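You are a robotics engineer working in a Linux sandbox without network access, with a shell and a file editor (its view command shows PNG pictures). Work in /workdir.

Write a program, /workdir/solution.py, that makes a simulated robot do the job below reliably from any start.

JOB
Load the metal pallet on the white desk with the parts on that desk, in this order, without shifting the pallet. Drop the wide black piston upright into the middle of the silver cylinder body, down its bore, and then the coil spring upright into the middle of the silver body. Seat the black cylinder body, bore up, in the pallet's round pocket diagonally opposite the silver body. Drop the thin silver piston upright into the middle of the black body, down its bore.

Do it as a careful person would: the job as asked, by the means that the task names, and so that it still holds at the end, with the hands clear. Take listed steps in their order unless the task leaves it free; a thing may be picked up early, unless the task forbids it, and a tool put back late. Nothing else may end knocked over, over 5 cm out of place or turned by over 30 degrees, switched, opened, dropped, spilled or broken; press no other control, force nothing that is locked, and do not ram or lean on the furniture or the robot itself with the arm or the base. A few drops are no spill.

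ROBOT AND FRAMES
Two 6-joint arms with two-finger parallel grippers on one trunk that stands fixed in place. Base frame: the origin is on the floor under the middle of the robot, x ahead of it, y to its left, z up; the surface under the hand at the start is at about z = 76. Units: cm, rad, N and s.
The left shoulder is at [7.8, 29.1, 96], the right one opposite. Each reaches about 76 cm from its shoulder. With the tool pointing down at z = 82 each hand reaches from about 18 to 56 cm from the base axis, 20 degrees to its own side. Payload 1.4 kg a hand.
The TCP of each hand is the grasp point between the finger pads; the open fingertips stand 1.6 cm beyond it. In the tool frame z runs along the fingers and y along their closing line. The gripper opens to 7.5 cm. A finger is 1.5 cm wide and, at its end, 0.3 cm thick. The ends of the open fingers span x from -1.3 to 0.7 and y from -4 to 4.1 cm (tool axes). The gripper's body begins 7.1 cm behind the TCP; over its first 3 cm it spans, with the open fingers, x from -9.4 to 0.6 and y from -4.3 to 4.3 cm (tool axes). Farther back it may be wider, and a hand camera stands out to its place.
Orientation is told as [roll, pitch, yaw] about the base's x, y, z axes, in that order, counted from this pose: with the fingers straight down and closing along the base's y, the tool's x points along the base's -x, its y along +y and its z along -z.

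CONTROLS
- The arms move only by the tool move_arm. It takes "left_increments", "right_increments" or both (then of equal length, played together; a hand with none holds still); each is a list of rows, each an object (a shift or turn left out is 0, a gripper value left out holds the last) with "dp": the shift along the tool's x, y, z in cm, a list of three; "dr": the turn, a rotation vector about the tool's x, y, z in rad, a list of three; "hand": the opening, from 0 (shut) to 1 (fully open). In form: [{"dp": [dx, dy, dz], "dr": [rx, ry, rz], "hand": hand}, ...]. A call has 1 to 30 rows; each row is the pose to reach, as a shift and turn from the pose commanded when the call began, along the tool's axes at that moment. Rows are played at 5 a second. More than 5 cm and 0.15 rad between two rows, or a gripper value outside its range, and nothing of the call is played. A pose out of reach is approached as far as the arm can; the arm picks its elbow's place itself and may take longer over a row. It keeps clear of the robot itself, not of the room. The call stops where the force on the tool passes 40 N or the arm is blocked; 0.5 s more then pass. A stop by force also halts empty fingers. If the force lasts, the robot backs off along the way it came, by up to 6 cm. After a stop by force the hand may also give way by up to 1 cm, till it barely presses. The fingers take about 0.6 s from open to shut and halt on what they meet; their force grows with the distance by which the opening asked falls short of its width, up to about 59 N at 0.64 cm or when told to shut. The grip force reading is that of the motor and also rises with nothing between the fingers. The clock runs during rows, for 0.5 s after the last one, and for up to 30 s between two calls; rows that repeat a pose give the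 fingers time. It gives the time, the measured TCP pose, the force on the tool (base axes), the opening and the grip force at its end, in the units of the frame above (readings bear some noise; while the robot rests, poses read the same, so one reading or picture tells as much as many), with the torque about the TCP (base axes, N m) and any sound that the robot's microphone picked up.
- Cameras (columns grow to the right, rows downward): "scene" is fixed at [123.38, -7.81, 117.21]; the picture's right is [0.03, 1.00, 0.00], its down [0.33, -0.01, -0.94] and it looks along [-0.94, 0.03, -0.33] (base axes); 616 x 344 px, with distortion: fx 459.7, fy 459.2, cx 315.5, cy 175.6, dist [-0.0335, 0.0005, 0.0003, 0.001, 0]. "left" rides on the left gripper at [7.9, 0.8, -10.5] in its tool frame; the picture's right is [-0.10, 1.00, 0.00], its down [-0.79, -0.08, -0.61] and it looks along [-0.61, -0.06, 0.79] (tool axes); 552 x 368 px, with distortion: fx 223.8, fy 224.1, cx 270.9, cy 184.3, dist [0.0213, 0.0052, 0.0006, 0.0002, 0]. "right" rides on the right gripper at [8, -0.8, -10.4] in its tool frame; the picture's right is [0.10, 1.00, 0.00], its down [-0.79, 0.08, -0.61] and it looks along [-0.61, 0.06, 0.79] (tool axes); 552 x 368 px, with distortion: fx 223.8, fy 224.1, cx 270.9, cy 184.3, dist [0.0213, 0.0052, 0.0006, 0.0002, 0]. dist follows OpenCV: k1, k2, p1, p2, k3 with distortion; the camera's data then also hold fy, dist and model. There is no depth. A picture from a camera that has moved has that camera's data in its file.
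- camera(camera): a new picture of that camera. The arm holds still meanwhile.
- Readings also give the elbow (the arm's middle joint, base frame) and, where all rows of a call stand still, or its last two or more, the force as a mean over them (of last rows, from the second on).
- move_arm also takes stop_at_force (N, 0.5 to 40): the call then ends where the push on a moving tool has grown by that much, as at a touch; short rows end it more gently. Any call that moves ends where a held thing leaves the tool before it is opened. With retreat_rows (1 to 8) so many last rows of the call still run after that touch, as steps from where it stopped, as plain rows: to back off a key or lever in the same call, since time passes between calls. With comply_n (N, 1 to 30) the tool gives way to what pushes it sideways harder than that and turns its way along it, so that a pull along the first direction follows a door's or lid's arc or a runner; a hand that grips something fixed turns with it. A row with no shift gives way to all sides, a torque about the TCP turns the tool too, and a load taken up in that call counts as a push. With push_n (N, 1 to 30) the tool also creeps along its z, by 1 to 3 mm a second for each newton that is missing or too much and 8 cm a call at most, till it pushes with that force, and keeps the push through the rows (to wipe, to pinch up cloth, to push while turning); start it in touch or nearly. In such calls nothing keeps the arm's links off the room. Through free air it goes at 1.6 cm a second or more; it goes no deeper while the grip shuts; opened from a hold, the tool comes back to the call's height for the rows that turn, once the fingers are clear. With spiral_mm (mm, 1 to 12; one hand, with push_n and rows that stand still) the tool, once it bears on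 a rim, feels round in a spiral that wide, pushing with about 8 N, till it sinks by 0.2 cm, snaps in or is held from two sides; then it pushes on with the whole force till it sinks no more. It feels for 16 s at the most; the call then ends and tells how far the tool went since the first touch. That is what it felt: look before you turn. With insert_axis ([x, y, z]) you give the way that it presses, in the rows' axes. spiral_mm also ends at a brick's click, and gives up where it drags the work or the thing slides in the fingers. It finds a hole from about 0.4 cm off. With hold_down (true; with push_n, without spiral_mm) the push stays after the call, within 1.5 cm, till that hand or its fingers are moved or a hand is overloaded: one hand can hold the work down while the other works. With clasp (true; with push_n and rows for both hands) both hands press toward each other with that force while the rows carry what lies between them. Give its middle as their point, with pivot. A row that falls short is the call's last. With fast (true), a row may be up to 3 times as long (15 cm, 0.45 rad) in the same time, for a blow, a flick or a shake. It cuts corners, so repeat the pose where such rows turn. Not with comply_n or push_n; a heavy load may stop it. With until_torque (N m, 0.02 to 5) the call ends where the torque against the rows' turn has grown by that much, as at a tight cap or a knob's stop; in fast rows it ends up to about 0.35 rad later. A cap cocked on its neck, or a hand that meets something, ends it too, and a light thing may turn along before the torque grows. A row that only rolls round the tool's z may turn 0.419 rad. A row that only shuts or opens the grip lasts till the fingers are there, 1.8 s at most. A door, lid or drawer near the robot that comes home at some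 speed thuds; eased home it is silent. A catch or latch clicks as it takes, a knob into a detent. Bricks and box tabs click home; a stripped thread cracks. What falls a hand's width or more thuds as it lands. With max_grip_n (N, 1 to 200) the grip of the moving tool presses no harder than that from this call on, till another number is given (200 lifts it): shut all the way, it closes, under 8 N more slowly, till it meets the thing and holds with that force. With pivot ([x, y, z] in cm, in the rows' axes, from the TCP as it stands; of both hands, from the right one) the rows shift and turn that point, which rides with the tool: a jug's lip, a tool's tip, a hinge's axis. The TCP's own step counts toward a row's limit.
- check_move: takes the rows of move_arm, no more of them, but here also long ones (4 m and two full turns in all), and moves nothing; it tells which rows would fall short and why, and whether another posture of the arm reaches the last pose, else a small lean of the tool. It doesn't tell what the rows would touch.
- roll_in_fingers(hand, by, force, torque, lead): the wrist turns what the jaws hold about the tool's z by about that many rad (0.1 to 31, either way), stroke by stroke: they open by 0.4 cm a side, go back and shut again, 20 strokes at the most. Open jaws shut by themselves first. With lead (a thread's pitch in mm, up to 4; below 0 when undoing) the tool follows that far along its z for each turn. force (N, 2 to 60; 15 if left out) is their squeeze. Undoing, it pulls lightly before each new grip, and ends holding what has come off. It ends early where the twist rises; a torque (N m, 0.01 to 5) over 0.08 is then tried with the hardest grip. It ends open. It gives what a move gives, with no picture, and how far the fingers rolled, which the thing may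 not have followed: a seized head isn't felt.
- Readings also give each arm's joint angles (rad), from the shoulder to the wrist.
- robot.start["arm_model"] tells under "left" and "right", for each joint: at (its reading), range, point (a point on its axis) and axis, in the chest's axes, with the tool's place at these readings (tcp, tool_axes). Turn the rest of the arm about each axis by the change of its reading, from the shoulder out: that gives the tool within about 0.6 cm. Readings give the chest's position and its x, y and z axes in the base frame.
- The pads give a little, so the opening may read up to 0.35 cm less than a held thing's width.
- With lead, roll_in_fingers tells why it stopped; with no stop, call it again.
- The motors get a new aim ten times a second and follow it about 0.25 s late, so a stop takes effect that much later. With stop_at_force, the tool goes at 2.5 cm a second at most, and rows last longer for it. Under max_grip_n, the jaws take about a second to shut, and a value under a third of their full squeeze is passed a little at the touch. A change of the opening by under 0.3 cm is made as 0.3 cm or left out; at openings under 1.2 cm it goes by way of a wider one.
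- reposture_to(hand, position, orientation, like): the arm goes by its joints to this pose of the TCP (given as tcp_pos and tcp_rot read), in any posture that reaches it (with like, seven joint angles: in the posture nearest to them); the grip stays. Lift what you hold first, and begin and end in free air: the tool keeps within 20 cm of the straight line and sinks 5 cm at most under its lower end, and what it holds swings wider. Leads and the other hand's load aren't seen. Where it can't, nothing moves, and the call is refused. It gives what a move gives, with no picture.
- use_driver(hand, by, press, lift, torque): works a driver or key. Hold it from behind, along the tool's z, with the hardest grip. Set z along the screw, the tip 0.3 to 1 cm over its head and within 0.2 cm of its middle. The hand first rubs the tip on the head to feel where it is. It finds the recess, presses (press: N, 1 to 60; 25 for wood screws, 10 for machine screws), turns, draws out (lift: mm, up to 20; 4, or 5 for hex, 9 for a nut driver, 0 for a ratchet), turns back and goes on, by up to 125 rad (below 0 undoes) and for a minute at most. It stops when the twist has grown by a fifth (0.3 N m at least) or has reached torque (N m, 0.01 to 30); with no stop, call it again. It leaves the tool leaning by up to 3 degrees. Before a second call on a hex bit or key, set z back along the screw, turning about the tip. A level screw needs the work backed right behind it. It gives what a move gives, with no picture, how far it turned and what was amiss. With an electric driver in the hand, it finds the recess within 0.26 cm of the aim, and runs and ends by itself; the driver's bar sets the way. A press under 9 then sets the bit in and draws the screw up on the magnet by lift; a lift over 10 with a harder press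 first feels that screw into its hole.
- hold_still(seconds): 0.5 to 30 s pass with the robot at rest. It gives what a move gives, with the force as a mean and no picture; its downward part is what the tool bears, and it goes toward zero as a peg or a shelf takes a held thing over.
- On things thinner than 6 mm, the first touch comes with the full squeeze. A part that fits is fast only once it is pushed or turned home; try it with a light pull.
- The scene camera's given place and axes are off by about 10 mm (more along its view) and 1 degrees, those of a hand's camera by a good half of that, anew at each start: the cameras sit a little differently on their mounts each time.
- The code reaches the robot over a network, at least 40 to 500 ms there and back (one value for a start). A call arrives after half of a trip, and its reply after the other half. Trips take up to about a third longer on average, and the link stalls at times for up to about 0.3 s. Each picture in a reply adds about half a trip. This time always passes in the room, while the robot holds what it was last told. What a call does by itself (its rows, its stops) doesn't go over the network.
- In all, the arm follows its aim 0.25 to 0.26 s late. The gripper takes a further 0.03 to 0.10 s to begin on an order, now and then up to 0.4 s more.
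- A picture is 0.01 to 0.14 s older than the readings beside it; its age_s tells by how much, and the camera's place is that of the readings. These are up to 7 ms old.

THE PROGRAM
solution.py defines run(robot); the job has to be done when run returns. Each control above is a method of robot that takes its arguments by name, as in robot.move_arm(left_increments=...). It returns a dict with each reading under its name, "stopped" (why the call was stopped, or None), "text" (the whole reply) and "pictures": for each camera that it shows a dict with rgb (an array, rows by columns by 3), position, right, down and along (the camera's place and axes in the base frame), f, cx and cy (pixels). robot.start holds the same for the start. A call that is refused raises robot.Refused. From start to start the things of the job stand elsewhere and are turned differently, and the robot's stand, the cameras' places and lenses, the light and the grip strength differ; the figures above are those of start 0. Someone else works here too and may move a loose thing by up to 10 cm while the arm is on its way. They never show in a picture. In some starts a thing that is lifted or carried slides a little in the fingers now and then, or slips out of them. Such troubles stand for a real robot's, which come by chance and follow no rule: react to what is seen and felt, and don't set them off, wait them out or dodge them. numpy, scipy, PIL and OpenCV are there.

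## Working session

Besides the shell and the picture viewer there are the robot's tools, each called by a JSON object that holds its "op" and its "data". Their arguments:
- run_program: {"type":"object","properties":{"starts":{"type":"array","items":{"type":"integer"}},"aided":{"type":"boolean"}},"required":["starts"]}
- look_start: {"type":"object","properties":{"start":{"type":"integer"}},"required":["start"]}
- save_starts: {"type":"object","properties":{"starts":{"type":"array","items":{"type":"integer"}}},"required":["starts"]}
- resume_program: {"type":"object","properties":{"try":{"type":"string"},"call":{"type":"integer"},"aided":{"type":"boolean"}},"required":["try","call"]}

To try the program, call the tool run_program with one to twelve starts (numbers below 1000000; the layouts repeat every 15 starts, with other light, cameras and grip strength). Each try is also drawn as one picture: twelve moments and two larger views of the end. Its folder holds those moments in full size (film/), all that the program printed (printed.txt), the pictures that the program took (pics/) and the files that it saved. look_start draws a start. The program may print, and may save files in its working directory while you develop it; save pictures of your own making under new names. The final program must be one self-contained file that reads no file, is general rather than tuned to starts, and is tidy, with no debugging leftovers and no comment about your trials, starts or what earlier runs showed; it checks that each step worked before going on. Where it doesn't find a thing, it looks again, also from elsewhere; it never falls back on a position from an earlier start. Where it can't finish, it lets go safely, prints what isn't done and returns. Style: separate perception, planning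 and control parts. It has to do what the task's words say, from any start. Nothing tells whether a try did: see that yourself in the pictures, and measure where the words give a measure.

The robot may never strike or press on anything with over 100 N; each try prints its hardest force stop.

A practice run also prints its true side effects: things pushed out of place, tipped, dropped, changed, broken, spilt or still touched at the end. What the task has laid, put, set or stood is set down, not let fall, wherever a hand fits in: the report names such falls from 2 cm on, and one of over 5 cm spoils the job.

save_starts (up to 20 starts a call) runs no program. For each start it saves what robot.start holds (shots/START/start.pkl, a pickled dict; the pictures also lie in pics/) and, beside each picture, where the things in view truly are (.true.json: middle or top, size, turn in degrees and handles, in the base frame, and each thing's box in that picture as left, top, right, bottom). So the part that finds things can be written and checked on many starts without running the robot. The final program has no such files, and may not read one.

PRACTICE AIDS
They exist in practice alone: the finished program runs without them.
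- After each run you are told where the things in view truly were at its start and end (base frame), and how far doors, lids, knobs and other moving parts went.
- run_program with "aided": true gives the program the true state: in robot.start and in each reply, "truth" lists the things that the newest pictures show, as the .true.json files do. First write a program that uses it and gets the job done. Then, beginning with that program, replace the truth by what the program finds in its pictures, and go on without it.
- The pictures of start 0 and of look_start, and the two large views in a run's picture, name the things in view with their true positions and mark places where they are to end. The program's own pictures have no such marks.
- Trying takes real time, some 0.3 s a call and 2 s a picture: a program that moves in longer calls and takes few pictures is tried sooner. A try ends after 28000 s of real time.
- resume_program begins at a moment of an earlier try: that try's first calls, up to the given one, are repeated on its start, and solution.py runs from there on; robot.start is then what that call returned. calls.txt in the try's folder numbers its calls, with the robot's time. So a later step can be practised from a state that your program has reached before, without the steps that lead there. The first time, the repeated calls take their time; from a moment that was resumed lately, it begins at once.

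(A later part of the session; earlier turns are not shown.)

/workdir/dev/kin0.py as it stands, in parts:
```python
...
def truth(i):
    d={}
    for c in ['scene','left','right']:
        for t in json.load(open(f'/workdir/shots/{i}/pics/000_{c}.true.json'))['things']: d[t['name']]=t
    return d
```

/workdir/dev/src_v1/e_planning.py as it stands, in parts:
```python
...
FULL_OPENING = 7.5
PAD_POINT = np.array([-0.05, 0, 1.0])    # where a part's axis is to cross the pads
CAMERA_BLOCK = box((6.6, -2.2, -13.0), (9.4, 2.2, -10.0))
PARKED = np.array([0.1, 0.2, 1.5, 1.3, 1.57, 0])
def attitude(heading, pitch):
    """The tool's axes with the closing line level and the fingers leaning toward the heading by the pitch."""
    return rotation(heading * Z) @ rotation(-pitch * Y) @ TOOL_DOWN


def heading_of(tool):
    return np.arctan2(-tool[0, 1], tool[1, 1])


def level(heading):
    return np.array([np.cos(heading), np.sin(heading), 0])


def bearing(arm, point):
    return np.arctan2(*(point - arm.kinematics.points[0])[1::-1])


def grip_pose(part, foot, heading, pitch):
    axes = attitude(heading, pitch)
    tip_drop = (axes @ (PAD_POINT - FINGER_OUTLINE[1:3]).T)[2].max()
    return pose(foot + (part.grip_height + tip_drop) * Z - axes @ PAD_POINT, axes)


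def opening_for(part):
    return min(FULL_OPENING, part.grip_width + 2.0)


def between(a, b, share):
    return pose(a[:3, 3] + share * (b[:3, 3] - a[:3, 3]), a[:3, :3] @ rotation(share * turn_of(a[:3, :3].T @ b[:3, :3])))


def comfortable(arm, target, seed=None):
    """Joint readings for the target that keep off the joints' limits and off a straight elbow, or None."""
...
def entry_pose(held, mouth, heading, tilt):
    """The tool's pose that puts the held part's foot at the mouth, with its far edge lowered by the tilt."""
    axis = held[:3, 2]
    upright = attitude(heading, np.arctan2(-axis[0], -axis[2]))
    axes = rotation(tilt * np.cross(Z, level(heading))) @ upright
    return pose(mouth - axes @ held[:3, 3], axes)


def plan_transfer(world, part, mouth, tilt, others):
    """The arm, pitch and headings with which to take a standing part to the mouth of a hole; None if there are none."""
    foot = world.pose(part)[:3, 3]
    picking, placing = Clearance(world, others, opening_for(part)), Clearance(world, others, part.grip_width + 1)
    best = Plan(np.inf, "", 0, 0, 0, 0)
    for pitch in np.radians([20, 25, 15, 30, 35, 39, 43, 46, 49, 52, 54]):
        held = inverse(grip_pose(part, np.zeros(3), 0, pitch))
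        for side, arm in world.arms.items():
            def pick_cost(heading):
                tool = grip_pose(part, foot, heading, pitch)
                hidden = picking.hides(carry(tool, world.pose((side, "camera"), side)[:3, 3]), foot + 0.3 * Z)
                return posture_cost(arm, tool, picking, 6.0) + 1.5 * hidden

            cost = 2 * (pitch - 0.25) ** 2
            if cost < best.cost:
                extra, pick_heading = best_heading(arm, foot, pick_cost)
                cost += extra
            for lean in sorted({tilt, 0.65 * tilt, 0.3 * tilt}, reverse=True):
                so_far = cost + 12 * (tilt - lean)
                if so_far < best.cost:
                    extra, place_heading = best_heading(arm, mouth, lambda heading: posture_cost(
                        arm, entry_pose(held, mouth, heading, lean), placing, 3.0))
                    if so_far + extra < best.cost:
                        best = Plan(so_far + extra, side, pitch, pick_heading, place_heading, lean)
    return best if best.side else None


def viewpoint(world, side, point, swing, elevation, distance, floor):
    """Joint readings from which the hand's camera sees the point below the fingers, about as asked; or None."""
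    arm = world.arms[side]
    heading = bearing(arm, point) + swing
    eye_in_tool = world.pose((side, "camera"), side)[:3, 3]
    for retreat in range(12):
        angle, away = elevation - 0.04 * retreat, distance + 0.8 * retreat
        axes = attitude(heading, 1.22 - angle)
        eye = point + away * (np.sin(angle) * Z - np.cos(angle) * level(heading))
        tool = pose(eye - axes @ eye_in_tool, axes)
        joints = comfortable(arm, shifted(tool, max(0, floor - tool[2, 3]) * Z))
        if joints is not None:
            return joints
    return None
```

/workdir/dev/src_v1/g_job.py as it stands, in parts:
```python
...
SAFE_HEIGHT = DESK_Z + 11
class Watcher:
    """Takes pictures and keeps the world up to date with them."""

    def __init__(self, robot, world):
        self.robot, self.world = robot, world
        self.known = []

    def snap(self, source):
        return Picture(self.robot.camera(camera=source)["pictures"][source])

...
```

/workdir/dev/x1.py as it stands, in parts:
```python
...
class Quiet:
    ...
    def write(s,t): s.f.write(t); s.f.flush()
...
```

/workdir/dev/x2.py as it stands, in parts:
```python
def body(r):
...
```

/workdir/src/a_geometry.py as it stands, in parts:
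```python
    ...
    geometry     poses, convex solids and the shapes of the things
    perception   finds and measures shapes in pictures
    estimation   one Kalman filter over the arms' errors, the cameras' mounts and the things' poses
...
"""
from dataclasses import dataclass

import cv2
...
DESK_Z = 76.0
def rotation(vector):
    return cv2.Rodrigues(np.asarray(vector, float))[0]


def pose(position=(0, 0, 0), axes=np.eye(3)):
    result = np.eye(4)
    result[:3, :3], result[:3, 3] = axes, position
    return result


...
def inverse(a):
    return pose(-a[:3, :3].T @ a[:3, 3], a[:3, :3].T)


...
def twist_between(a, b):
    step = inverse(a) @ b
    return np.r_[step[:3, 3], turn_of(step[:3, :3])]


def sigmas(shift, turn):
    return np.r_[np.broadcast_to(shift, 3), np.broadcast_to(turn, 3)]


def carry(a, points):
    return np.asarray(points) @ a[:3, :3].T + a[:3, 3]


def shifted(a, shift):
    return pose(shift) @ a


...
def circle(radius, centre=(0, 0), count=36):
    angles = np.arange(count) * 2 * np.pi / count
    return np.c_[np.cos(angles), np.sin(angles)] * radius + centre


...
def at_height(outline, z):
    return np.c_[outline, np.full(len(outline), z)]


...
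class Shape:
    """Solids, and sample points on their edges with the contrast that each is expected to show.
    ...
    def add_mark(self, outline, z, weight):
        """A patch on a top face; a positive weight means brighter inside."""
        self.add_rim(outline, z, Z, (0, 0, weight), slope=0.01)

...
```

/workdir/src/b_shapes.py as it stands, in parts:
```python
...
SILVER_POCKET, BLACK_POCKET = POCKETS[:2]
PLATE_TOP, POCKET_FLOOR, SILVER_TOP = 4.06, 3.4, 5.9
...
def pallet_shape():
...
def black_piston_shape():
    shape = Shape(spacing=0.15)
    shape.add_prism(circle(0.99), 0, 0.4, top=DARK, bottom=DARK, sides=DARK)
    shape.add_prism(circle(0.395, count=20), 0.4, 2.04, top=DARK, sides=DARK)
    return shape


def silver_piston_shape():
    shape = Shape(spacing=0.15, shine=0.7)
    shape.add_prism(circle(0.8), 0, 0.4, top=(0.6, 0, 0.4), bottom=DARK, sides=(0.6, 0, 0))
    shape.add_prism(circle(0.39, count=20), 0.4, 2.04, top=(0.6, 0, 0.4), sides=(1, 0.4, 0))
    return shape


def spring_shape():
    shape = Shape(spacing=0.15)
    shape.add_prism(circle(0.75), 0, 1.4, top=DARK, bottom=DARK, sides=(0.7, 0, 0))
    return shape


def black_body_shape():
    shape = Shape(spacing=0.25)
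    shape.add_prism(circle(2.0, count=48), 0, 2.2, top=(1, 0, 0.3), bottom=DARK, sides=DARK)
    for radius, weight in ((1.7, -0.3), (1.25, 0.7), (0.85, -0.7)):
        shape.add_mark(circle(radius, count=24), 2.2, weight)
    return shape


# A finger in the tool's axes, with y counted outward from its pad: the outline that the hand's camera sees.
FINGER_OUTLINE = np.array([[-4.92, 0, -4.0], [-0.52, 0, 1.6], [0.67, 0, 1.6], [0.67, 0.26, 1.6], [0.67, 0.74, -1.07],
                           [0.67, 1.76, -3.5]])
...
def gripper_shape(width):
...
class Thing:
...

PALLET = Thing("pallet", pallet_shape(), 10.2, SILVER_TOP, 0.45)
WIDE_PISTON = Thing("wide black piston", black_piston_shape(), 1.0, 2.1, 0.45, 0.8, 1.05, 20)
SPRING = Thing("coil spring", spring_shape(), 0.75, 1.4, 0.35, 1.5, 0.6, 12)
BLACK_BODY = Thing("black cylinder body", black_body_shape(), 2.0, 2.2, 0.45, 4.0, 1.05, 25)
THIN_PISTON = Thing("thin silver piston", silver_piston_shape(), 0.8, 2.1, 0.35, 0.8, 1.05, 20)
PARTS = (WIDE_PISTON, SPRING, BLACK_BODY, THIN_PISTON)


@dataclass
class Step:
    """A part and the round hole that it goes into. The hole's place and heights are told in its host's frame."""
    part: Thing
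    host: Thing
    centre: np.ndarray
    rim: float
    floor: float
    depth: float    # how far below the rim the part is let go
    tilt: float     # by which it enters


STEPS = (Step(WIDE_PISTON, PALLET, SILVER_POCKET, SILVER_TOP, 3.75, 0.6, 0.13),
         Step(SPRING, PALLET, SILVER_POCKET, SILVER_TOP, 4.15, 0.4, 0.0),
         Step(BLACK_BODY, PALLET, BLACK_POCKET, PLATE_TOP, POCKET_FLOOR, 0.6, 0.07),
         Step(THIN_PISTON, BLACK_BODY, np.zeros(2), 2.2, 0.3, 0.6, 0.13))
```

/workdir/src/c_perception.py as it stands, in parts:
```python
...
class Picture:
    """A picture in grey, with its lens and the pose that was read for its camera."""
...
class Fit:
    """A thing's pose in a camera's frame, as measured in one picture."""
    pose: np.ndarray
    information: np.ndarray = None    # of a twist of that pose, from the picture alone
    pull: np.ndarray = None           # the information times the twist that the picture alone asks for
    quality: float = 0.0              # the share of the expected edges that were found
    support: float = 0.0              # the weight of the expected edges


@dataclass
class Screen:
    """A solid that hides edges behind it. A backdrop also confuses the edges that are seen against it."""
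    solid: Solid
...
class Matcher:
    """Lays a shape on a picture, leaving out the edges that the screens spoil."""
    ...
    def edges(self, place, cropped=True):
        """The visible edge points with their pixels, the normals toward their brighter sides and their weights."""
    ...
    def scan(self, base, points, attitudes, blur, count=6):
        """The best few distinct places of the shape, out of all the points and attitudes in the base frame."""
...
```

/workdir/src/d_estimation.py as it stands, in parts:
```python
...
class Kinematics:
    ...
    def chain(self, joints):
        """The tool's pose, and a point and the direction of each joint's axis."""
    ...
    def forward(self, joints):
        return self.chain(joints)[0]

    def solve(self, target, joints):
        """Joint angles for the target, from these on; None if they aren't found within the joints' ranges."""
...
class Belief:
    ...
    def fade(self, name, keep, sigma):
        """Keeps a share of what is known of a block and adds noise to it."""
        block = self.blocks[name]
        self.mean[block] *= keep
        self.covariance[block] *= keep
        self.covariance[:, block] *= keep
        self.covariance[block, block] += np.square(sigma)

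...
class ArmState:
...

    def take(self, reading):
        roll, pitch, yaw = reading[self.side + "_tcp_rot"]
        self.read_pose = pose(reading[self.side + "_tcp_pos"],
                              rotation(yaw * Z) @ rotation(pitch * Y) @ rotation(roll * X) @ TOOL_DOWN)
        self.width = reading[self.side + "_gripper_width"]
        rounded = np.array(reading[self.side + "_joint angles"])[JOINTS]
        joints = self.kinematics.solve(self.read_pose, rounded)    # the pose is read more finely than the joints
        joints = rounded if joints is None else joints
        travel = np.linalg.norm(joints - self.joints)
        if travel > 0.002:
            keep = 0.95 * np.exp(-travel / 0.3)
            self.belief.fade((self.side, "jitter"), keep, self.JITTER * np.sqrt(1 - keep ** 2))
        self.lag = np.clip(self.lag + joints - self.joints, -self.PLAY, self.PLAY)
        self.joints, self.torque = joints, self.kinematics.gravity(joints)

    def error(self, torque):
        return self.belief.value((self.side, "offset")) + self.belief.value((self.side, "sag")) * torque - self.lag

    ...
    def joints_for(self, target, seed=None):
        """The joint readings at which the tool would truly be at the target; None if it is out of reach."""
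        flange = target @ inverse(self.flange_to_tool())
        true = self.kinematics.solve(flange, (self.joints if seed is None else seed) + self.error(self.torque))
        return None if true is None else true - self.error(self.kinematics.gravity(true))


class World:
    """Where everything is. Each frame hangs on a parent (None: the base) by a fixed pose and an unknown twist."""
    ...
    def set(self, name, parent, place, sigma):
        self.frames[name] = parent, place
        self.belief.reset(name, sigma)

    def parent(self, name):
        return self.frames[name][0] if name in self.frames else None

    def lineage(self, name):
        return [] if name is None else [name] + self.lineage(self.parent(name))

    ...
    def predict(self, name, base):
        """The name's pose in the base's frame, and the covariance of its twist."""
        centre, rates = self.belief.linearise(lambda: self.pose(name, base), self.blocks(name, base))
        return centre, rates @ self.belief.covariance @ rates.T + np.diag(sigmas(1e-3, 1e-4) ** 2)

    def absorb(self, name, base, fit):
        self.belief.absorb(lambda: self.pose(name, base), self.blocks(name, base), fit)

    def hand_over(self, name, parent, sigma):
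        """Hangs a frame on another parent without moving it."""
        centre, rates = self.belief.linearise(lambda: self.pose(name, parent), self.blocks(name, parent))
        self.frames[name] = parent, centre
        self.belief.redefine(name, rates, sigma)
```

```bash
cd /workdir; cat > src/f_control.py <<'EOF'
# ======================================================================================================================
# Control
# ======================================================================================================================

class Trouble(Exception):
    """Something went wrong that the motion at hand can't put right."""


class Hand:
    """Drives one arm. Its joints trail their command by their friction, so each is led by that much."""
    FRICTION = np.array([3, 14, 6, 5, 4, 4.5]) / 1000
    NOTICEABLE = np.array([1.5, 2, 2, 3, 3, 3]) / 1000
    STIFFNESS = np.array([80, 80, 80, 10, 10, 10])    # N m per rad
    WAG = 0.04 * np.outer([1, 0, -1, 0] * 2, [0, 0, 0, 0, 1, 0])

    def __init__(self, robot, world, side):
        self.robot, self.world, self.side, self.arm = robot, world, side, world.arms[side]
        self.command, self.aim = self.arm.read_pose, self.arm.joints
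        self.bias = np.zeros(6)

    def tool(self):
        return self.arm.tool()

    def play(self, path, width=None, **options):
        """Sends the joints along a path of commands, in rows that are as short as the robot wants them."""
        poses, last = [], self.aim
        for joints in path:
            step = twist_between(self.arm.kinematics.forward(last), self.arm.kinematics.forward(joints))
            count = 1 + int(max(np.linalg.norm(step[:3]) / 3, np.linalg.norm(step[3:]) / 0.1,
                                np.abs(joints - last).max() / 0.1))
            poses += [self.arm.kinematics.forward(last + (joints - last) * (i + 1) / count) for i in range(count)]
            last = joints
        for first in range(0, len(poses), 30):
            twists = [twist_between(self.command, target) for target in poses[first:first + 30]]
            rows = [{"dp": twist[:3].tolist(), "dr": twist[3:].tolist()} for twist in twists]
            if width is not None:
                rows[0]["hand"] = float(np.clip(width / FULL_OPENING, 0, 1))
            reading = self.robot.move_arm(**{self.side + "_increments": rows}, **options)
            self.world.take(reading)
            self.command = poses[first:first + 30][-1]
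            if reading["stopped"] or any("out of reach" in key for key in reading):
                self.anchor(reading)
                raise Trouble(f"the {self.side} arm was stopped: {reading['stopped'] or 'out of reach'}")
        self.aim = last

    def anchor(self, reading):
        """A stop leaves the commanded pose unknown; this commands the arm to where it stands."""
        self.command, self.aim = self.arm.read_pose, self.arm.joints
        with suppress(self.robot.Refused):
            self.world.take(self.robot.reposture_to(
                hand=self.side, position=reading[self.side + "_tcp_pos"], orientation=reading[self.side + "_tcp_rot"],
                like=reading[self.side + "_joint angles"]))

    def set_width(self, width, **options):
        self.play([self.aim] * 3, width, **options)
        return self.arm.width

    def relax(self):
        """Stops pressing."""
        self.play([self.arm.joints + self.bias] * 2)

    def follow(self, path, width=None, learn=True):
        """Takes the joints' readings along a path. A joint that has nowhere to go keeps its lead."""
        commands, lead = [], self.aim - self.arm.joints
        for start, end in zip([self.arm.joints] + path, path):
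            drive = np.clip((end - start) / self.NOTICEABLE, -1, 1)
            lead = lead + drive ** 2 * (self.bias + np.sign(drive) * self.FRICTION - lead)
            commands.append(end + lead)
        self.play(commands + commands[-1:], width)
        if learn:
            self.bias += 0.3 * drive ** 2 * np.clip(path[-1] - self.arm.joints, -0.01, 0.01)

    def rates(self):
        """How each joint shifts the fingertips and pitches the tool."""
        tool, points, axes = self.arm.kinematics.chain(self.arm.joints + self.arm.error(self.arm.torque))
        return np.c_[np.cross(axes, carry(tool, 2 * Z) - points), axes @ tool[:3, 1]]

    def joint_step(self, shift, tilt=0.0):
        """The joints' share in a short move. The base joint, which has the most play, is left alone."""
        return np.r_[0, np.linalg.solve(self.rates()[1:5].T, np.r_[shift, tilt]), 0]

    def nudge(self, shift, tilt=0.0, learn=True):
        step, count = self.joint_step(shift, tilt), 1 + int(np.linalg.norm(shift) / 0.5)
        self.follow([self.arm.joints + step * (i + 1) / count for i in range(count)], learn=learn)

    def rub(self, shift, ahead, press):
        """Shifts onto a surface and presses on it, then creeps ahead, wagging sideways. Yields after each stroke."""
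        lead = self.bias + np.sign(self.joint_step(ahead - Z)) * self.FRICTION - press * self.rates()[:, 2] / 100 / self.STIFFNESS
        command = self.arm.joints + self.joint_step(shift) + lead
        command[[0, 5]] = self.aim[[0, 5]]
        stride, shares = self.joint_step(0.25 * ahead), np.linspace(0, 1, len(self.WAG) + 1)[1:, None]
        self.play(self.aim + np.minimum(2 * shares, 1) * (command - self.aim) + (shares > 0.5) * self.WAG)
        while True:
            yield
            self.play(command + shares * stride + self.WAG)
            command = command + stride

    def line(self, targets, step):
        path, start = [], self.tool()
        for target in targets:
            twist = twist_between(start, target)
            count = 1 + int(max(np.linalg.norm(twist[:3]) / step, np.linalg.norm(twist[3:]) / 0.08))
            for i in range(count):
                joints = self.arm.joints_for(between(start, target, (i + 1) / count), path[-1] if path else None)
                if joints is None:
                    raise Trouble(f"the {self.side} arm can't reach its aim")
                path.append(joints)
            start = target
        return path

    def go(self, *targets, step=1.5, width=None):
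        """Takes the tool along straight lines."""
        self.follow(self.line(targets, step), width)

    def rise(self, height):
        self.go(shifted(self.tool(), height * Z), step=0.7)

    def settle(self, target, tolerance, tries=4):
        """Corrects the fingertips' place until it is within the tolerances (ahead, sideways, up) of the target's."""
        for _ in range(tries):
            miss = carry(target, 2 * Z) - carry(self.tool(), 2 * Z)
            if (np.abs(rotation(-heading_of(target) * Z) @ miss) < tolerance).all():
                return
            if np.linalg.norm(miss[:2]) > 0.7:
                self.go(target)
            else:
                self.nudge(miss, twist_between(self.tool(), target)[4])

    def travel(self, joints, floor, width=None):
        """Goes to a far posture by the joints, keeping the tool above the floor on the way."""
        if self.tool()[2, 3] < floor - 1:
            self.go(shifted(self.tool(), (floor - self.tool()[2, 3]) * Z))
        path, here, kinematics = [], self.arm.joints, self.arm.kinematics
        floor = min(floor - self.tool()[2, 3] + self.arm.read_pose[2, 3], kinematics.forward(joints)[2, 3])
        for share in np.linspace(0, 1, 3 + int(np.abs(joints - here).max() / 0.1))[1:]:
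            point = here + share * (joints - here)
            tool = kinematics.forward(point)
            raised = kinematics.solve(shifted(tool, (floor - tool[2, 3]) * Z), point) if tool[2, 3] < floor - 0.3 else None
            path.append(point if raised is None else raised)
        self.follow(path, width)

    def park(self):
        outward = -1 if self.side == "left" else 1
        self.travel(PARKED * [outward, 1, 1, 1, 1, 1], SAFE_HEIGHT)


EOF
cat > src/g_watching.py <<'EOF'
# ======================================================================================================================
# Watching
# ======================================================================================================================

ON_DESK = sigmas([2.0, 2.0, 0.02], [0.002, 0.002, 0.1])
STANDING = sigmas([0.5, 0.5, 0.02], [0.003, 0.003, 1e-4])
NUDGED = sigmas([0.4, 0.4, 1e-3], [1e-4, 1e-4, 1e-4])
SLID = sigmas([0.2, 0.02, 0.2], [0.01, 0.08, 1e-4])


def desk_grid(step):
    x, y = np.meshgrid(np.arange(24, 90, step), np.arange(-45, 45, step))
    return at_height(np.c_[x.ravel(), y.ravel()], DESK_Z)


@dataclass
class View:
    source: str
    picture: Picture
    fingers: list
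    pallet: np.ndarray = None                        # its pose in the camera's frame, which ties views together
    sightings: dict = field(default_factory=dict)


@dataclass
class Sighting:
    place: np.ndarray    # in the pallet's frame
    quality: float


class Watcher:
    """Takes pictures and keeps the world up to date with them."""

    def __init__(self, robot, world):
        self.robot, self.world = robot, world
        self.known = []

    def snap(self, source, mount=False):
        """Takes a picture and measures the pallet in it; with mount, also how the camera sits on its hand."""
        view = View(source, Picture(self.robot.camera(camera=source)["pictures"][source]), [])
        camera = (source, "camera")
        if source in self.world.arms:
            gripper = gripper_shape(self.world.arms[source].width)
            if mount:
                fit = Matcher(view.picture, gripper).fit(*self.world.predict(source, camera))
                if fit.quality > 0.6:
                    self.world.absorb(source, camera, Fit(fit.pose, 0.3 * fit.information, 0.3 * fit.pull))
            place, covariance = self.world.predict(source, camera)
            margin = 0.05 + 1.5 * np.sqrt(covariance[1, 1])
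            view.fingers = [Screen(solid, place, margin, backdrop=True) for solid in gripper.solids]
        if PALLET not in self.known or self.track(view, PALLET).is_missing(PALLET.clarity, 90):
            self.seek_pallet(view)
        if PALLET in self.known:
            view.pallet = self.world.pose(PALLET, camera)
        return view

    def matcher(self, view, thing, base):
        """A matcher for the thing in a view, given the base frame's pose in that view."""
        screens, held = list(view.fingers), self.world.is_held(thing)
        for other in self.known:
            if other is not thing:
                screens += [Screen(solid, base @ self.world.pose(other), 0.1, held and solid is other.shape.solids[-1])
                            for solid in other.shape.solids]
        return Matcher(view.picture, thing.shape, screens)

    def track(self, view, thing, slack=None):
        """Measures a thing near where it is expected in the newest view. With slack, it may have moved that much."""
        camera = (view.source, "camera")
        guess, covariance = self.world.predict(thing, camera)
        matcher = self.matcher(view, thing, self.world.pose(None, camera))
        fit = matcher.fit(guess, 2 * covariance)
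        if slack is not None and fit.quality < 0.85:
            other = matcher.fit(guess, 2 * covariance + np.diag(slack ** 2))
            if other.quality > max(fit.quality + 0.15, thing.clarity) and other.support > 0.7 * fit.support:
                self.world.belief.fade(thing, 1.0, slack)
                fit = other
        if fit.quality >= thing.clarity:
            self.world.absorb(thing, camera, fit)
        return fit

    def look(self, source, part):
        return self.track(self.snap(source), part, SLID if self.world.is_held(part) else NUDGED)

    def seek_pallet(self, view):
        """Searches the whole desk for the pallet in the newest view."""
        camera = (view.source, "camera")
        base = self.world.pose(None, camera)
        matcher = Matcher(view.picture, PALLET.shape, view.fingers)
        covariance = np.diag(sigmas([0.7, 0.7, 1.0], [0.03, 0.03, 0.1]) ** 2)
        turns = [rotation(np.radians(degrees) * Z) for degrees in range(0, 360, 10)]
        fits = [matcher.fit(place, covariance) for place in matcher.scan(base, desk_grid(0.7), turns, 3.0)]
        fits += [matcher.fit(fit.pose @ pose(axes=rotation(np.pi * Z)), 0.1 * covariance) for fit in fits]
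        fit = max((fit for fit in fits if fit.support > 80), key=lambda fit: fit.quality, default=Fit(base))
        if fit.quality < PALLET.clarity + 0.1:
            return
        if PALLET not in self.known or self.world.surprise(PALLET, camera, fit.pose) > 4:
            found = inverse(base) @ fit.pose
            level_pose = pose([*found[:2, 3], DESK_Z], rotation(np.arctan2(found[1, 0], found[0, 0]) * Z))
            self.world.set(PALLET, None, level_pose, 2 * ON_DESK)
        self.know(PALLET)
        self.world.absorb(PALLET, camera, fit)

    def know(self, thing):
        if thing not in self.known:
            self.known.append(thing)

    def forget(self, thing):
        if thing in self.known:
            self.known.remove(thing)

    def sightings(self, view, part):
        """The places anywhere on the desk at which a view might show the part."""
        if part not in view.sightings:
            base = view.pallet @ inverse(self.world.pose(PALLET))
            matcher = self.matcher(view, part, base)
            view.sightings[part] = []
            for place in matcher.scan(base, desk_grid(0.25), [np.eye(3)], 1.4):
                fit = matcher.fit(place, np.diag(sigmas([0.25, 0.25, 0.05], 0.01) ** 2))
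                share = min(1.0, fit.support / (0.7 * matcher.edges(place, cropped=False)[3].sum()))
                view.sightings[part].append(Sighting(inverse(view.pallet) @ fit.pose, fit.quality * share))
        return view.sightings[part]

    def likely_places(self, views, part):
        """Places for the part, the best attested first, each with the number of views that show it there."""
        def agree(a, b):
            return np.linalg.norm(a.place[:3, 3] - b.place[:3, 3]) < 1.0

        lists, ranked = [self.sightings(view, part) for view in views], []
        for sighting in sum(lists, []):
            qualities = np.array([max((b.quality for b in found if agree(sighting, b)), default=0) for found in lists])
            evidence = (np.maximum(qualities - part.clarity + 0.1, 0) ** 2).sum() + 0.01 * sighting.quality
            if sighting.quality > part.clarity - 0.1:
                ranked.append((evidence, (qualities >= part.clarity).sum(), self.world.pose(PALLET) @ sighting.place))
        return [item[1:] for item in sorted(ranked, key=lambda item: -item[0])]

    def shows_stem(self, view, step):
        """Whether the top of a piston's stem stands in the middle of the step's bore."""
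        place = self.world.pose(step.host, (view.source, "camera")) @ pose([*step.centre, step.floor])
        return Matcher(view.picture, STEM_TOP, view.fingers).fit(place, np.diag(sigmas(0.06, 0.001) ** 2)).quality > 0.55


EOF
rm src/g_job.py; cat > src/h_job.py <<'EOF'
# ======================================================================================================================
# The job
# ======================================================================================================================

class Job:
    def __init__(self, robot):
        self.robot, self.world = robot, World(robot.start)
        self.watcher = Watcher(robot, self.world)
        self.hands = {side: Hand(robot, self.world, side) for side in self.world.arms}
        self.active = None

    def use(self, side):
        """Gives the desk to one arm and parks the other."""
        if self.active != side:
            self.hands["left" if side == "right" else "right"].park()
            self.active = side
        return self.hands[side]

    # ---- Finding things

    def view_of(self, point, swing=0.0, elevation=1.0, distance=20.0, sides=None, mount=False):
        """A view of the point from a hand, by choice the one in use; None if no hand gets there."""
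        for side in sides or sorted(self.hands, key=lambda side: side != self.active):
            joints = viewpoint(self.world, side, point, swing, elevation, distance)
            if joints is not None:
                self.use(side).travel(joints, SAFE_HEIGHT, FULL_OPENING)
                return self.watcher.snap(side, mount)
        return None

    def survey(self):
        """Finds the pallet, learns both arms' errors by looking at it from several sides, and finds the parts."""
        views = [self.watcher.snap("scene")]
        for point in lookouts(DESK_MIDDLE):
            if PALLET not in self.watcher.known:
                self.view_of(point, distance=35, mount=True)
        if PALLET not in self.watcher.known:
            raise Trouble("the pallet wasn't found")
        for side in self.hands:
            for swing, elevation, distance in ((0, 0.95, 32), (0.5, 0.9, 26), (-0.5, 0.9, 26), (0, 0.6, 22)):
                middle = carry(self.world.pose(PALLET), PLATE_TOP * Z)
                views.append(self.view_of(middle, swing, elevation, distance, [side], mount=True))
        views = [view for view in views if view and view.pallet is not None]
        for part in PARTS_BY_PLAINNESS:
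            with suppress(Trouble):
                self.search(part, views, self.world.pose(PALLET)[:3, 3])

    def search(self, part, views, centre):
        """Looks at likely places and then round about the centre, until two views agree on where the part is."""
        self.watcher.forget(part)
        visited, round_about = [], lookouts(centre)
        while True:
            places = self.watcher.likely_places(views, part)
            if places and places[0][0] >= 2:
                self.world.set(part, None, pose([*places[0][1][:2, 3], DESK_Z]), STANDING)
                return self.watcher.know(part)
            fresh = [place[:3, 3] for _, place in places[:1] if all(np.linalg.norm(place[:3, 3] - old) > 2 for old in visited)]
            if not round_about:
                raise Trouble(f"the {part.name} wasn't found")
            visited.append(fresh[0] if fresh and len(visited) < 12 else round_about.pop(0))
            views += filter(None, [self.view_of(visited[-1], swing=0.3 * (-1) ** len(visited), distance=24)])

    def review(self, part):
        """Checks that the loose parts are where they were, from the scene camera and from above this part."""
        loose = [thing for thing in self.watcher.known if thing is not PALLET and self.world.parent(thing) is None]
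        views, seen = [], set()
        for take in (lambda: self.view_of(self.world.pose(part)[:3, 3]), lambda: self.watcher.snap("scene")):
            view = take()
            if view:
                views.append(view)
                seen |= {thing for thing in loose if self.watcher.track(view, thing, NUDGED).quality >= thing.clarity}
        for thing in PARTS_BY_PLAINNESS:
            if thing is part and part not in seen or thing in loose and thing not in seen:
                self.watcher.forget(thing)
        for thing in PARTS_BY_PLAINNESS:
            if thing not in self.watcher.known and (thing is part or thing in loose):
                with suppress(Trouble):
                    self.search(thing, views, self.world.pose(thing)[:3, 3])
        if part not in self.watcher.known:
            raise Trouble(f"the {part.name} wasn't found")

    # ---- Handling a part

    def mouth(self, step):
        return carry(self.world.pose(step.host), [*step.centre, step.rim])

    def holds(self, hand, part):
        return abs(hand.arm.width - part.grip_width + 0.1) < 0.25

    def check_hold(self, hand, part):
        if not self.holds(hand, part):
            raise Trouble(f"the {part.name} isn't between the fingers")

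    def pick(self, hand, part, plan):
        def grip(height):
            return shifted(grip_pose(part, self.world.pose(part)[:3, 3], plan.pick_heading, plan.pitch), height * Z)

        def confirm():
            if self.watcher.look(hand.side, part).is_missing(0.55 * part.clarity, 15):
                raise Trouble(f"the {part.name} isn't where it was")

        hand.travel(comfortable(hand.arm, grip(6)), SAFE_HEIGHT, opening_for(part))
        confirm()
        hand.go(grip(2.5))
        confirm()
        hand.settle(grip(2.5), [0.25, 0.2, 0.5])
        hand.nudge(grip(0)[:3, 3] - hand.tool()[:3, 3], twist_between(hand.tool(), grip(0))[4])
        self.watcher.look(hand.side, part)
        hand.settle(grip(0), [0.15, 0.1, 0.15])
        hand.set_width(0, max_grip_n=part.squeeze)
        self.check_hold(hand, part)
        self.world.hand_over(part, hand.side, sigmas([0.03, 0.1, 0.02], [0.03, 0.015, 1e-4]))
        self.watcher.look(hand.side, part)
        hand.rise(1.5)
        self.check_hold(hand, part)
        self.watcher.look(hand.side, part)

    def insert(self, hand, step, plan):
        """Carries the part to its hole and feels it in, from a little short of the hole."""
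        part, ahead = step.part, level(plan.place_heading)

        def entry(offset):
            return entry_pose(self.world.pose(part, hand.side), self.mouth(step) + offset, plan.place_heading, plan.tilt)

        hand.go(shifted(hand.tool(), (CARRY_HEIGHT - self.world.pose(part)[2, 3]) * Z),
                entry(max(2.0, CARRY_HEIGHT - self.mouth(step)[2]) * Z - step.short * ahead))
        self.check_hold(hand, part)
        self.watcher.look(hand.side, part)
        for farther, aside in ((0, 0), (0.3, 0), (0.3, 0.3), (0.3, -0.3), (0.6, 0)):
            landing = aside * np.cross(Z, ahead) - (step.short + farther) * ahead
            hand.go(entry(landing + 0.7 * Z), step=0.6)
            self.check_hold(hand, part)
            self.watcher.look(hand.side, part)
            hand.settle(entry(landing + 0.7 * Z), [0.3, 0.12, 0.45], tries=2)
            if self.feel_in(hand, step, landing, ahead, 0.45 + farther):
                return
            hand.nudge((self.mouth(step)[2] + 0.8 - self.world.pose(part)[2, 3]) * Z, learn=False)
        raise Trouble(f"the {part.name} doesn't go in")

    def feel_in(self, hand, step, landing, ahead, overshoot):
        """Rubs the part over the rim until it sinks; then brings the fingertips clear of the rim. Tells if it's in."""
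        def foot():
            return self.world.pose(step.part)[:3, 3] - self.mouth(step)

        rim = None
        for _ in islice(hand.rub(landing - foot(), ahead, step.press), 14):
            self.check_hold(hand, step.part)
            rim = max(foot()[2], -0.15) if rim is None else rim
            if rim - foot()[2] > step.depth or foot() @ ahead > overshoot:
                break
        sunk = rim - foot()[2] > step.depth
        hand.relax()
        for _ in range(3):
            gap = fingertip_height(hand.tool()) - self.mouth(step)[2]
            if sunk and gap < 0.15:
                hand.nudge((0.3 - gap) * Z, learn=False)
        return sunk and rim - foot()[2] > step.depth - 0.2

    def release(self, hand, step):
        part, opening = step.part, step.part.grip_width + 0.8
        if hand.set_width(opening) < opening - 0.2:    # the fingers bear on the bore, and would lift the body by it
            hand.set_width(hand.arm.width - 0.3)
        self.world.set(part, step.host, pose([*step.centre, step.floor]), sigmas([0.04, 0.04, 0.02], 0.003))
        if part is not BLACK_BODY:
            self.watcher.forget(part)
        hand.rise(self.mouth(step)[2] + 0.75 - fingertip_height(hand.tool()))
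        empty = part is BLACK_BODY or hand.set_width(0, max_grip_n=part.squeeze) < 0.25
        hand.set_width(opening)
        hand.rise(3.5)
        return empty

    def is_loaded(self, step):
        view = self.view_of(self.mouth(step), elevation=1.05, distance=18)
        if step.part is BLACK_BODY:
            return self.watcher.track(view, BLACK_BODY).quality >= BLACK_BODY.clarity
        return step.part is SPRING or self.watcher.shows_stem(view, step)

    def let_go(self, step):
        hand = self.hands[self.active]
        if self.world.is_held(step.part):
            self.world.set(step.part, None, pose([*self.world.pose(step.part)[:2, 3], DESK_Z]), STANDING)
        hand.set_width(opening_for(step.part))
        hand.rise(4)

    def load(self, step):
        part = step.part
        for _ in range(4):
            try:
                self.review(part)
                others = [thing for thing in self.watcher.known if thing is not part]
                plan = plan_transfer(self.world, part, self.mouth(step), step.tilt, others)
                if plan is None:
                    raise Trouble(f"no hand can take the {part.name} to its place")
                hand = self.use(plan.side)
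                self.pick(hand, part, plan)
                self.insert(hand, step, plan)
                if self.release(hand, step) and self.is_loaded(step):
                    return
                raise Trouble(f"the {part.name} isn't seen in its place")
            except Trouble as trouble:
                print(trouble)
                self.let_go(step)
        raise Trouble(f"the {part.name} isn't loaded")

    def run(self):
        self.survey()
        for step in STEPS:
            self.load(step)
        self.hands[self.active].park()


def run(robot):
    Job(robot).run()
EOF
python - <<'EOF'
def sub(path,old,new,count=1):
    s=open(path).read(); assert old in s,(path,old); open(path,'w').write(s.replace(old,new,count))
sub('src/a_geometry.py','from dataclasses import dataclass\n','from contextlib import suppress\nfrom dataclasses import dataclass, field\nfrom itertools import islice\n')
sub('src/c_perception.py','''    support: float = 0.0              # the weight of the expected edges
''','''    support: float = 0.0              # the weight of the expected edges

    def is_missing(self, quality, support):
        """Whether enough of the thing should be in sight, and yet it isn't seen."""
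        return self.quality < quality and self.support > support
''')
sub('src/d_estimation.py','''    def lineage(''','''    def take(self, reading):
        for arm in self.arms.values():
            arm.take(reading)

    def is_held(self, name):
        return self.parent(name) in self.arms

    def lineage(''')
sub('src/d_estimation.py','''    def absorb(self, name, base, fit):
        self.belief''','''    def surprise(self, name, base, place):
        """By how many standard deviations a roughly measured pose differs from the predicted one."""
        guess, covariance = self.predict(name, base)
        miss = twist_between(guess, place)
        return np.sqrt(miss @ np.linalg.solve(covariance + np.diag(sigmas(0.15, 0.015) ** 2), miss))

    def absorb(self, name, base, fit):
        self.belief''')
sub('src/b_shapes.py','''# A finger in''','''def stem_top_shape():
    shape = Shape(spacing=0.1)
    shape.add_mark(circle(0.36, count=20), 2.05, 1)
    return shape


# A finger in''')
s=open('src/b_shapes.py').read(); s=s[:s.index('PALLET = Thing')]+'''PALLET = Thing("pallet", pallet_shape(), 10.2, SILVER_TOP, 0.45)
WIDE_PISTON = Thing("wide black piston", black_piston_shape(), 1.0, 2.1, 0.55, 0.8, 1.2, 20)
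SPRING = Thing("coil spring", spring_shape(), 0.75, 1.4, 0.45, 1.5, 0.75, 12)
BLACK_BODY = Thing("black cylinder body", black_body_shape(), 2.0, 2.2, 0.5, 4.0, 1.05, 25)
THIN_PISTON = Thing("thin silver piston", silver_piston_shape(), 0.8, 2.1, 0.45, 0.8, 1.2, 20)
PARTS_BY_PLAINNESS = (BLACK_BODY, WIDE_PISTON, SPRING, THIN_PISTON)
STEM_TOP = stem_top_shape()


@dataclass
class Step:
    """A part and the round hole that it goes into. The hole's place and heights are told in its host's frame."""
    part: Thing
    host: Thing
    centre: np.ndarray
    rim: float
    floor: float
    tilt: float     # by which the part's far edge is lowered as it enters
    short: float    # how far short of the hole it's set on the rim
    press: float    # N
    depth: float    # by how much it has to sink to count as in


STEPS = (Step(WIDE_PISTON, PALLET, SILVER_POCKET, SILVER_TOP, 3.75, 0.1, 0.45, 1.2, 0.35),
         Step(SPRING, PALLET, SILVER_POCKET, SILVER_TOP, 4.15, 0.03, 0.1, 0.6, 0.2),
         Step(BLACK_BODY, PALLET, BLACK_POCKET, PLATE_TOP, POCKET_FLOOR, 0.05, 0.45, 1.2, 0.35),
         Step(THIN_PISTON, BLACK_BODY, np.zeros(2), 2.2, 0.3, 0.1, 0.45, 1.2, 0.35))


'''
open('src/b_shapes.py','w').write(s)
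sub('src/e_planning.py','''PAD_POINT =''','''SAFE_HEIGHT = DESK_Z + 11      # of a tool that travels
CARRY_HEIGHT = DESK_Z + 7.2    # of a part's foot over the pallet
DESK_MIDDLE = np.array([56.0, 0, DESK_Z])
PAD_POINT =''')
sub('src/e_planning.py','''def opening_for''','''def fingertip_height(tool):
    return carry(tool, FINGER_OUTLINE[1:3])[:, 2].min()


def opening_for''')
sub('src/e_planning.py','[20, 25, 15, 30, 35, 39, 43, 46, 49, 52, 54]','[39, 35, 43, 30, 46, 49, 25, 52, 20, 54, 15]')
sub('src/e_planning.py','2 * (pitch - 0.25) ** 2','4 * (pitch - 0.65) ** 2')
sub('src/e_planning.py','''{tilt, 0.65 * tilt, 0.3 * tilt}''','''{tilt, 0.5 * tilt, 0.0}''')
sub('src/e_planning.py','''cost + 12 * (tilt - lean)''','''cost + 5 * (tilt - lean)''')
s=open('src/e_planning.py').read(); s=s[:s.index('def viewpoint')]+'''def viewpoint(world, side, point, swing, elevation, distance):
    """Joint readings from which the hand's camera sees the point below the fingers, about as asked; or None."""
    arm = world.arms[side]
    heading = bearing(arm, point) + swing
    eye_in_tool = world.pose((side, "camera"), side)[:3, 3]
    for retreat in range(12):
        angle, away = elevation - 0.04 * retreat, distance + 0.8 * retreat
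        axes = attitude(heading, 1.22 - angle)
        eye = point + away * (np.sin(angle) * Z - np.cos(angle) * level(heading))
        tool = pose(eye - axes @ eye_in_tool, axes)
        joints = comfortable(arm, shifted(tool, max(0, SAFE_HEIGHT - tool[2, 3]) * Z))
        if joints is not None:
            return joints
    return None


def lookouts(centre):
    """Points on the desk from over which to search: the centre, then two rings round it."""
    spots = np.vstack([centre[:2], circle(10, centre[:2], 4), circle(22, centre[:2], 6)])
    return list(at_height(np.clip(spots, [34, -24], [76, 30]), DESK_Z))


'''
open('src/e_planning.py','w').write(s)
EOF
cat > dev/dbg.py <<'EOF'
# ---- development hooks
import pickle, time, sys, traceback
np.set_printoptions(linewidth=200,suppress=True,precision=2)
TN={WIDE_PISTON:'wide piston',SPRING:'coil spring',BLACK_BODY:'narrow-bore cylinder body',THIN_PISTON:'thin piston',PALLET:'workpiece pallet'}
REC=[];FITS=[];CUR={'g':1}
def P_(*a):
    if 'out' not in CUR: CUR['out']=open('log.txt','w')
    _print('[%d]'%CUR['robot'].n,*a,file=CUR['out'],flush=True)
_print=print
def print(*a,**k): _print(*a,**k); P_('PRINT',*a)
class Rec:
    def __init__(s,r): s.r=r; s.start=r.start; s.Refused=r.Refused; s.n=0; s.truth={t['name']:t for t in r.start.get('truth',[])}
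    def __getattr__(s,name):
        def f(**kw):
            r=getattr(s.r,name)(**kw); s.n+=1; REC.append((name,kw,r))
            for t in r.get('truth',[]):
                o=s.truth.get(t['name']); job=CUR.get('job'); part=[p for p in TN if TN[p]==t['name']]
                if o and part and name!='camera' and not job.world.is_held(part[0]) and (np.abs(np.subtract(o['centre'],t['centre'])).max()>0.35 or abs(o['tilt']-t['tilt'])>10): P_('TRUTH',t['name'],o['centre'],'->',t['centre'],'tilt',t['tilt'])
            if name=='camera': CUR['data']=r['pictures'][kw['camera']]
            else: CUR['r']=r
            CUR['fresh']={t['name'] for t in r.get('truth',[])}; s.truth.update({t['name']:t for t in r.get('truth',[])})
            if r.get('stopped'): P_('STOP',r['stopped'])
            snd=[(k,v) for k,v in r.items() if 'sound' in k or 'heard' in k]
            if snd: P_('SOUND',snd)
            return r
        return f
def truth_pallet(T):
    c=np.array(T['workpiece pallet']['centre'],float); c[2]=76
    return pose(c,rotation(Z*np.radians(T['workpiece pallet']['yaw'])))
def wrap(cls,name):
    def deco(g):
        f=getattr(cls,name); setattr(cls,name,lambda s,*a,**k:g(f,s,*a,**k))
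    return deco
def err_of(world,thing):
    T=CUR['robot'].truth
    if TN[thing] not in CUR.get('fresh',()) or 'workpiece pallet' not in T: return ''
    t=T[TN[thing]]; me=carry(truth_pallet(T),carry(world.pose(thing,PALLET),thing.height/2*Z))
    return ' err %s tilt %s/%.0f'%(((me-t['centre'])*10).round(1),t['tilt'],np.degrees(np.arccos(min(1,world.pose(thing,PALLET)[2,2]))))
@wrap(Watcher,'track')
def _(f,s,view,thing,slack=None):
    source=view.source; cam=(source,'camera'); g,S=s.world.predict(thing,cam); scr=s.matcher(view,thing,s.world.pose(None,cam)).screens; par=s.world.parent(thing)
    fit=f(s,view,thing,slack); d=twist_between(g,fit.pose)
    FITS.append(dict(n=CUR['robot'].n,data=CUR['data'],name=thing.name,guess=g,cov=S,pose=fit.pose,q=fit.quality,scr=[(a.solid.corners,a.pose,a.margin,a.backdrop) for a in scr],held=par in s.world.arms,source=source,post=s.world.pose(thing,cam),cam=s.world.pose(cam),width=s.world.arms[source].width if source in s.world.arms else 0))
    msg='%s %s q %.2f sup %.0f inn %s'%(source[0],thing.name[:11],fit.quality,fit.support,(d*sigmas(10,1000)).round(1)[:5])
    if thing is not PALLET:
        if par in s.world.arms:
            h=s.world.pose(thing,par); msg+=' held %s ax %s'%(h[:3,3],h[:3,2])
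        msg+=err_of(s.world,thing)
    if thing is not PALLET or fit.quality<.55 or CUR.get('v'): P_(msg)
    return fit
@wrap(Watcher,'seek_pallet')
def _(f,s,view):
    f(s,view); P_('SEEK pallet',view.source,PALLET in s.known and s.world.pose(PALLET)[:2,3])
@wrap(Watcher,'sightings')
def _(f,s,view,part):
    new=part not in view.sightings; r=f(s,view,part)
    if new: P_('   sight',view.source[0],part.name[:11],' '.join('%.2f%s'%(a.quality,(s.world.pose(PALLET)@a.place)[:3,3].round(1)) for a in sorted(r,key=lambda a:-a.quality)[:3]))
    return r
@wrap(Watcher,'know')
def _(f,s,thing):
    f(s,thing)
    if thing is not PALLET: P_('FOUND',thing.name,s.world.pose(thing)[:3,3],err_of(s.world,thing))
@wrap(Watcher,'shows_stem')
def _(f,s,*a):
    r=f(s,*a); P_('stem',r); return r
@wrap(Hand,'play')
def _(f,s,path,*a,**k):
    r=f(s,path,*a,**k); st=CUR.get('step'); t=s.tool(); msg='   go n %d z %.2f'%(len(path),t[2,3])
    if st and s.world.parent(st.part)==s.side:
        msg+=' foot %s w %.2f'%((rotation(-heading_of(t)*Z)@(s.world.pose(st.part)[:3,3]-CUR['job'].mouth(st))*10).round(1),s.arm.width)+err_of(s.world,st.part)
    elif st and st.part in s.world.frames and np.linalg.norm(t[:3,3]-s.world.pose(st.part)[:3,3])<4:
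        msg+=' pad %s'%((rotation(-heading_of(t)*Z)@(carry(t,PAD_POINT)-s.world.pose(st.part)[:3,3])*10).round(1))
    if CUR.get('g'): P_(msg)
    return r
@wrap(Hand,'set_width')
def _(f,s,w,**k):
    r=f(s,w,**k); P_('width',round(w,2),'->',r,CUR['r'][s.side+'_grasp_force']); return r
@wrap(Job,'load')
def _(f,s,step): CUR['step']=step; P_('=====',step.part.name); return f(s,step)
@wrap(Job,'feel_in')
def _(f,s,*a):
    r=f(s,*a); P_('FEEL',r); return r
_plan=plan_transfer
def plan_transfer(*a,**k):
    t=time.time(); p=_plan(*a,**k); P_('PLAN',p and {k:(round(float(v),2) if not isinstance(v,str) else v) for k,v in p.__dict__.items()},'%.1fs'%(time.time()-t)); return p
def main(robot,body):
    r=CUR['robot']=Rec(robot)
    try: body(r)
    except Exception: P_(traceback.format_exc()); traceback.print_exc(file=sys.stdout)
    pickle.dump(dict(start=robot.start,rec=REC,fits=FITS),open('rec.pkl','wb'))
@wrap(Job,'__init__')
def _(f,s,robot): CUR['job']=s; f(s,robot)
EOF
echo "def run(robot): main(robot,lambda r:Job(r).run())" > dev/x1.py; cd dev; python build.py x1.py; python -c "import sol"; df -h /workdir | tail -1
```

```text
/dev/vda        252G  2.0G   80G   3% /
```

{"op": "run_program", "data": {"starts": [6], "aided": true}}

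```text
start 6: the program ran to its end; ended at 320 s after 158 calls; force stops 0; side effects: none; picture: runs/014_start6/film.png
truly, at the start (base frame, cm): wide piston middle [47.7, -11.9, 77.0], turned 0.0 degrees; wide-bore cylinder body middle [67.6, -23.4, 80.7], turned 135.0 degrees; coil spring middle [49.5, -8.9, 76.7], turned 132.0 degrees; narrow-bore cylinder body middle [62.9, -5.4, 77.1], turned -28.0 degrees; pallet 04 front right pocket top [71.1, -10.6, 79.4], turned 135.0 degrees; thin piston middle [58.8, 3.7, 77.0], turned 60.0 degrees; laptop middle [41.2, -42.3, 77.2], turned -139.0 degrees; network plug middle [55.0, -27.3, 77.4], turned -139.0 degrees; enter key middle [37.1, -49.8, 78.5], slid to -0.0 (shut 0.0, open 0.2); laptop lid middle [52.9, -55.8, 91.0], turned to 112.0 degrees (shut 0.0, open 130.0); workpiece pallet middle [69.4, -17.0, 78.0], turned 135.0 degrees
truly, at the end (base frame, cm): wide piston middle [67.5, -23.4, 80.8], turned -23.0 degrees; wide-bore cylinder body middle [67.6, -23.4, 80.7], turned 138.0 degrees; narrow-bore cylinder body middle [71.1, -10.6, 80.6], turned -32.0 degrees; pallet 04 front right pocket top [71.1, -10.6, 79.4], turned 135.0 degrees; thin piston middle [71.1, -10.7, 80.8], turned 42.0 degrees; laptop middle [41.2, -42.3, 77.2], turned -139.0 degrees; network plug middle [55.0, -27.3, 77.4], turned -139.0 degrees; enter key middle [37.1, -49.8, 78.5], slid to -0.0 (shut 0.0, open 0.2); laptop lid middle [52.9, -55.8, 91.0], turned to 112.0 degrees (shut 0.0, open 130.0); workpiece pallet middle [69.4, -17.0, 78.0], turned 135.0 degrees
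truly, parts that move: enter key slides from 0 (shut) to 2 (open) mm: -0 at the start, -0 to -0 on the way, -0 at the end; laptop lid turns from 0 (shut) to 130 (open) degrees: 112 at the start, 112 to 112 on the way, 112 at the end
the coil spring isn't where it was
```

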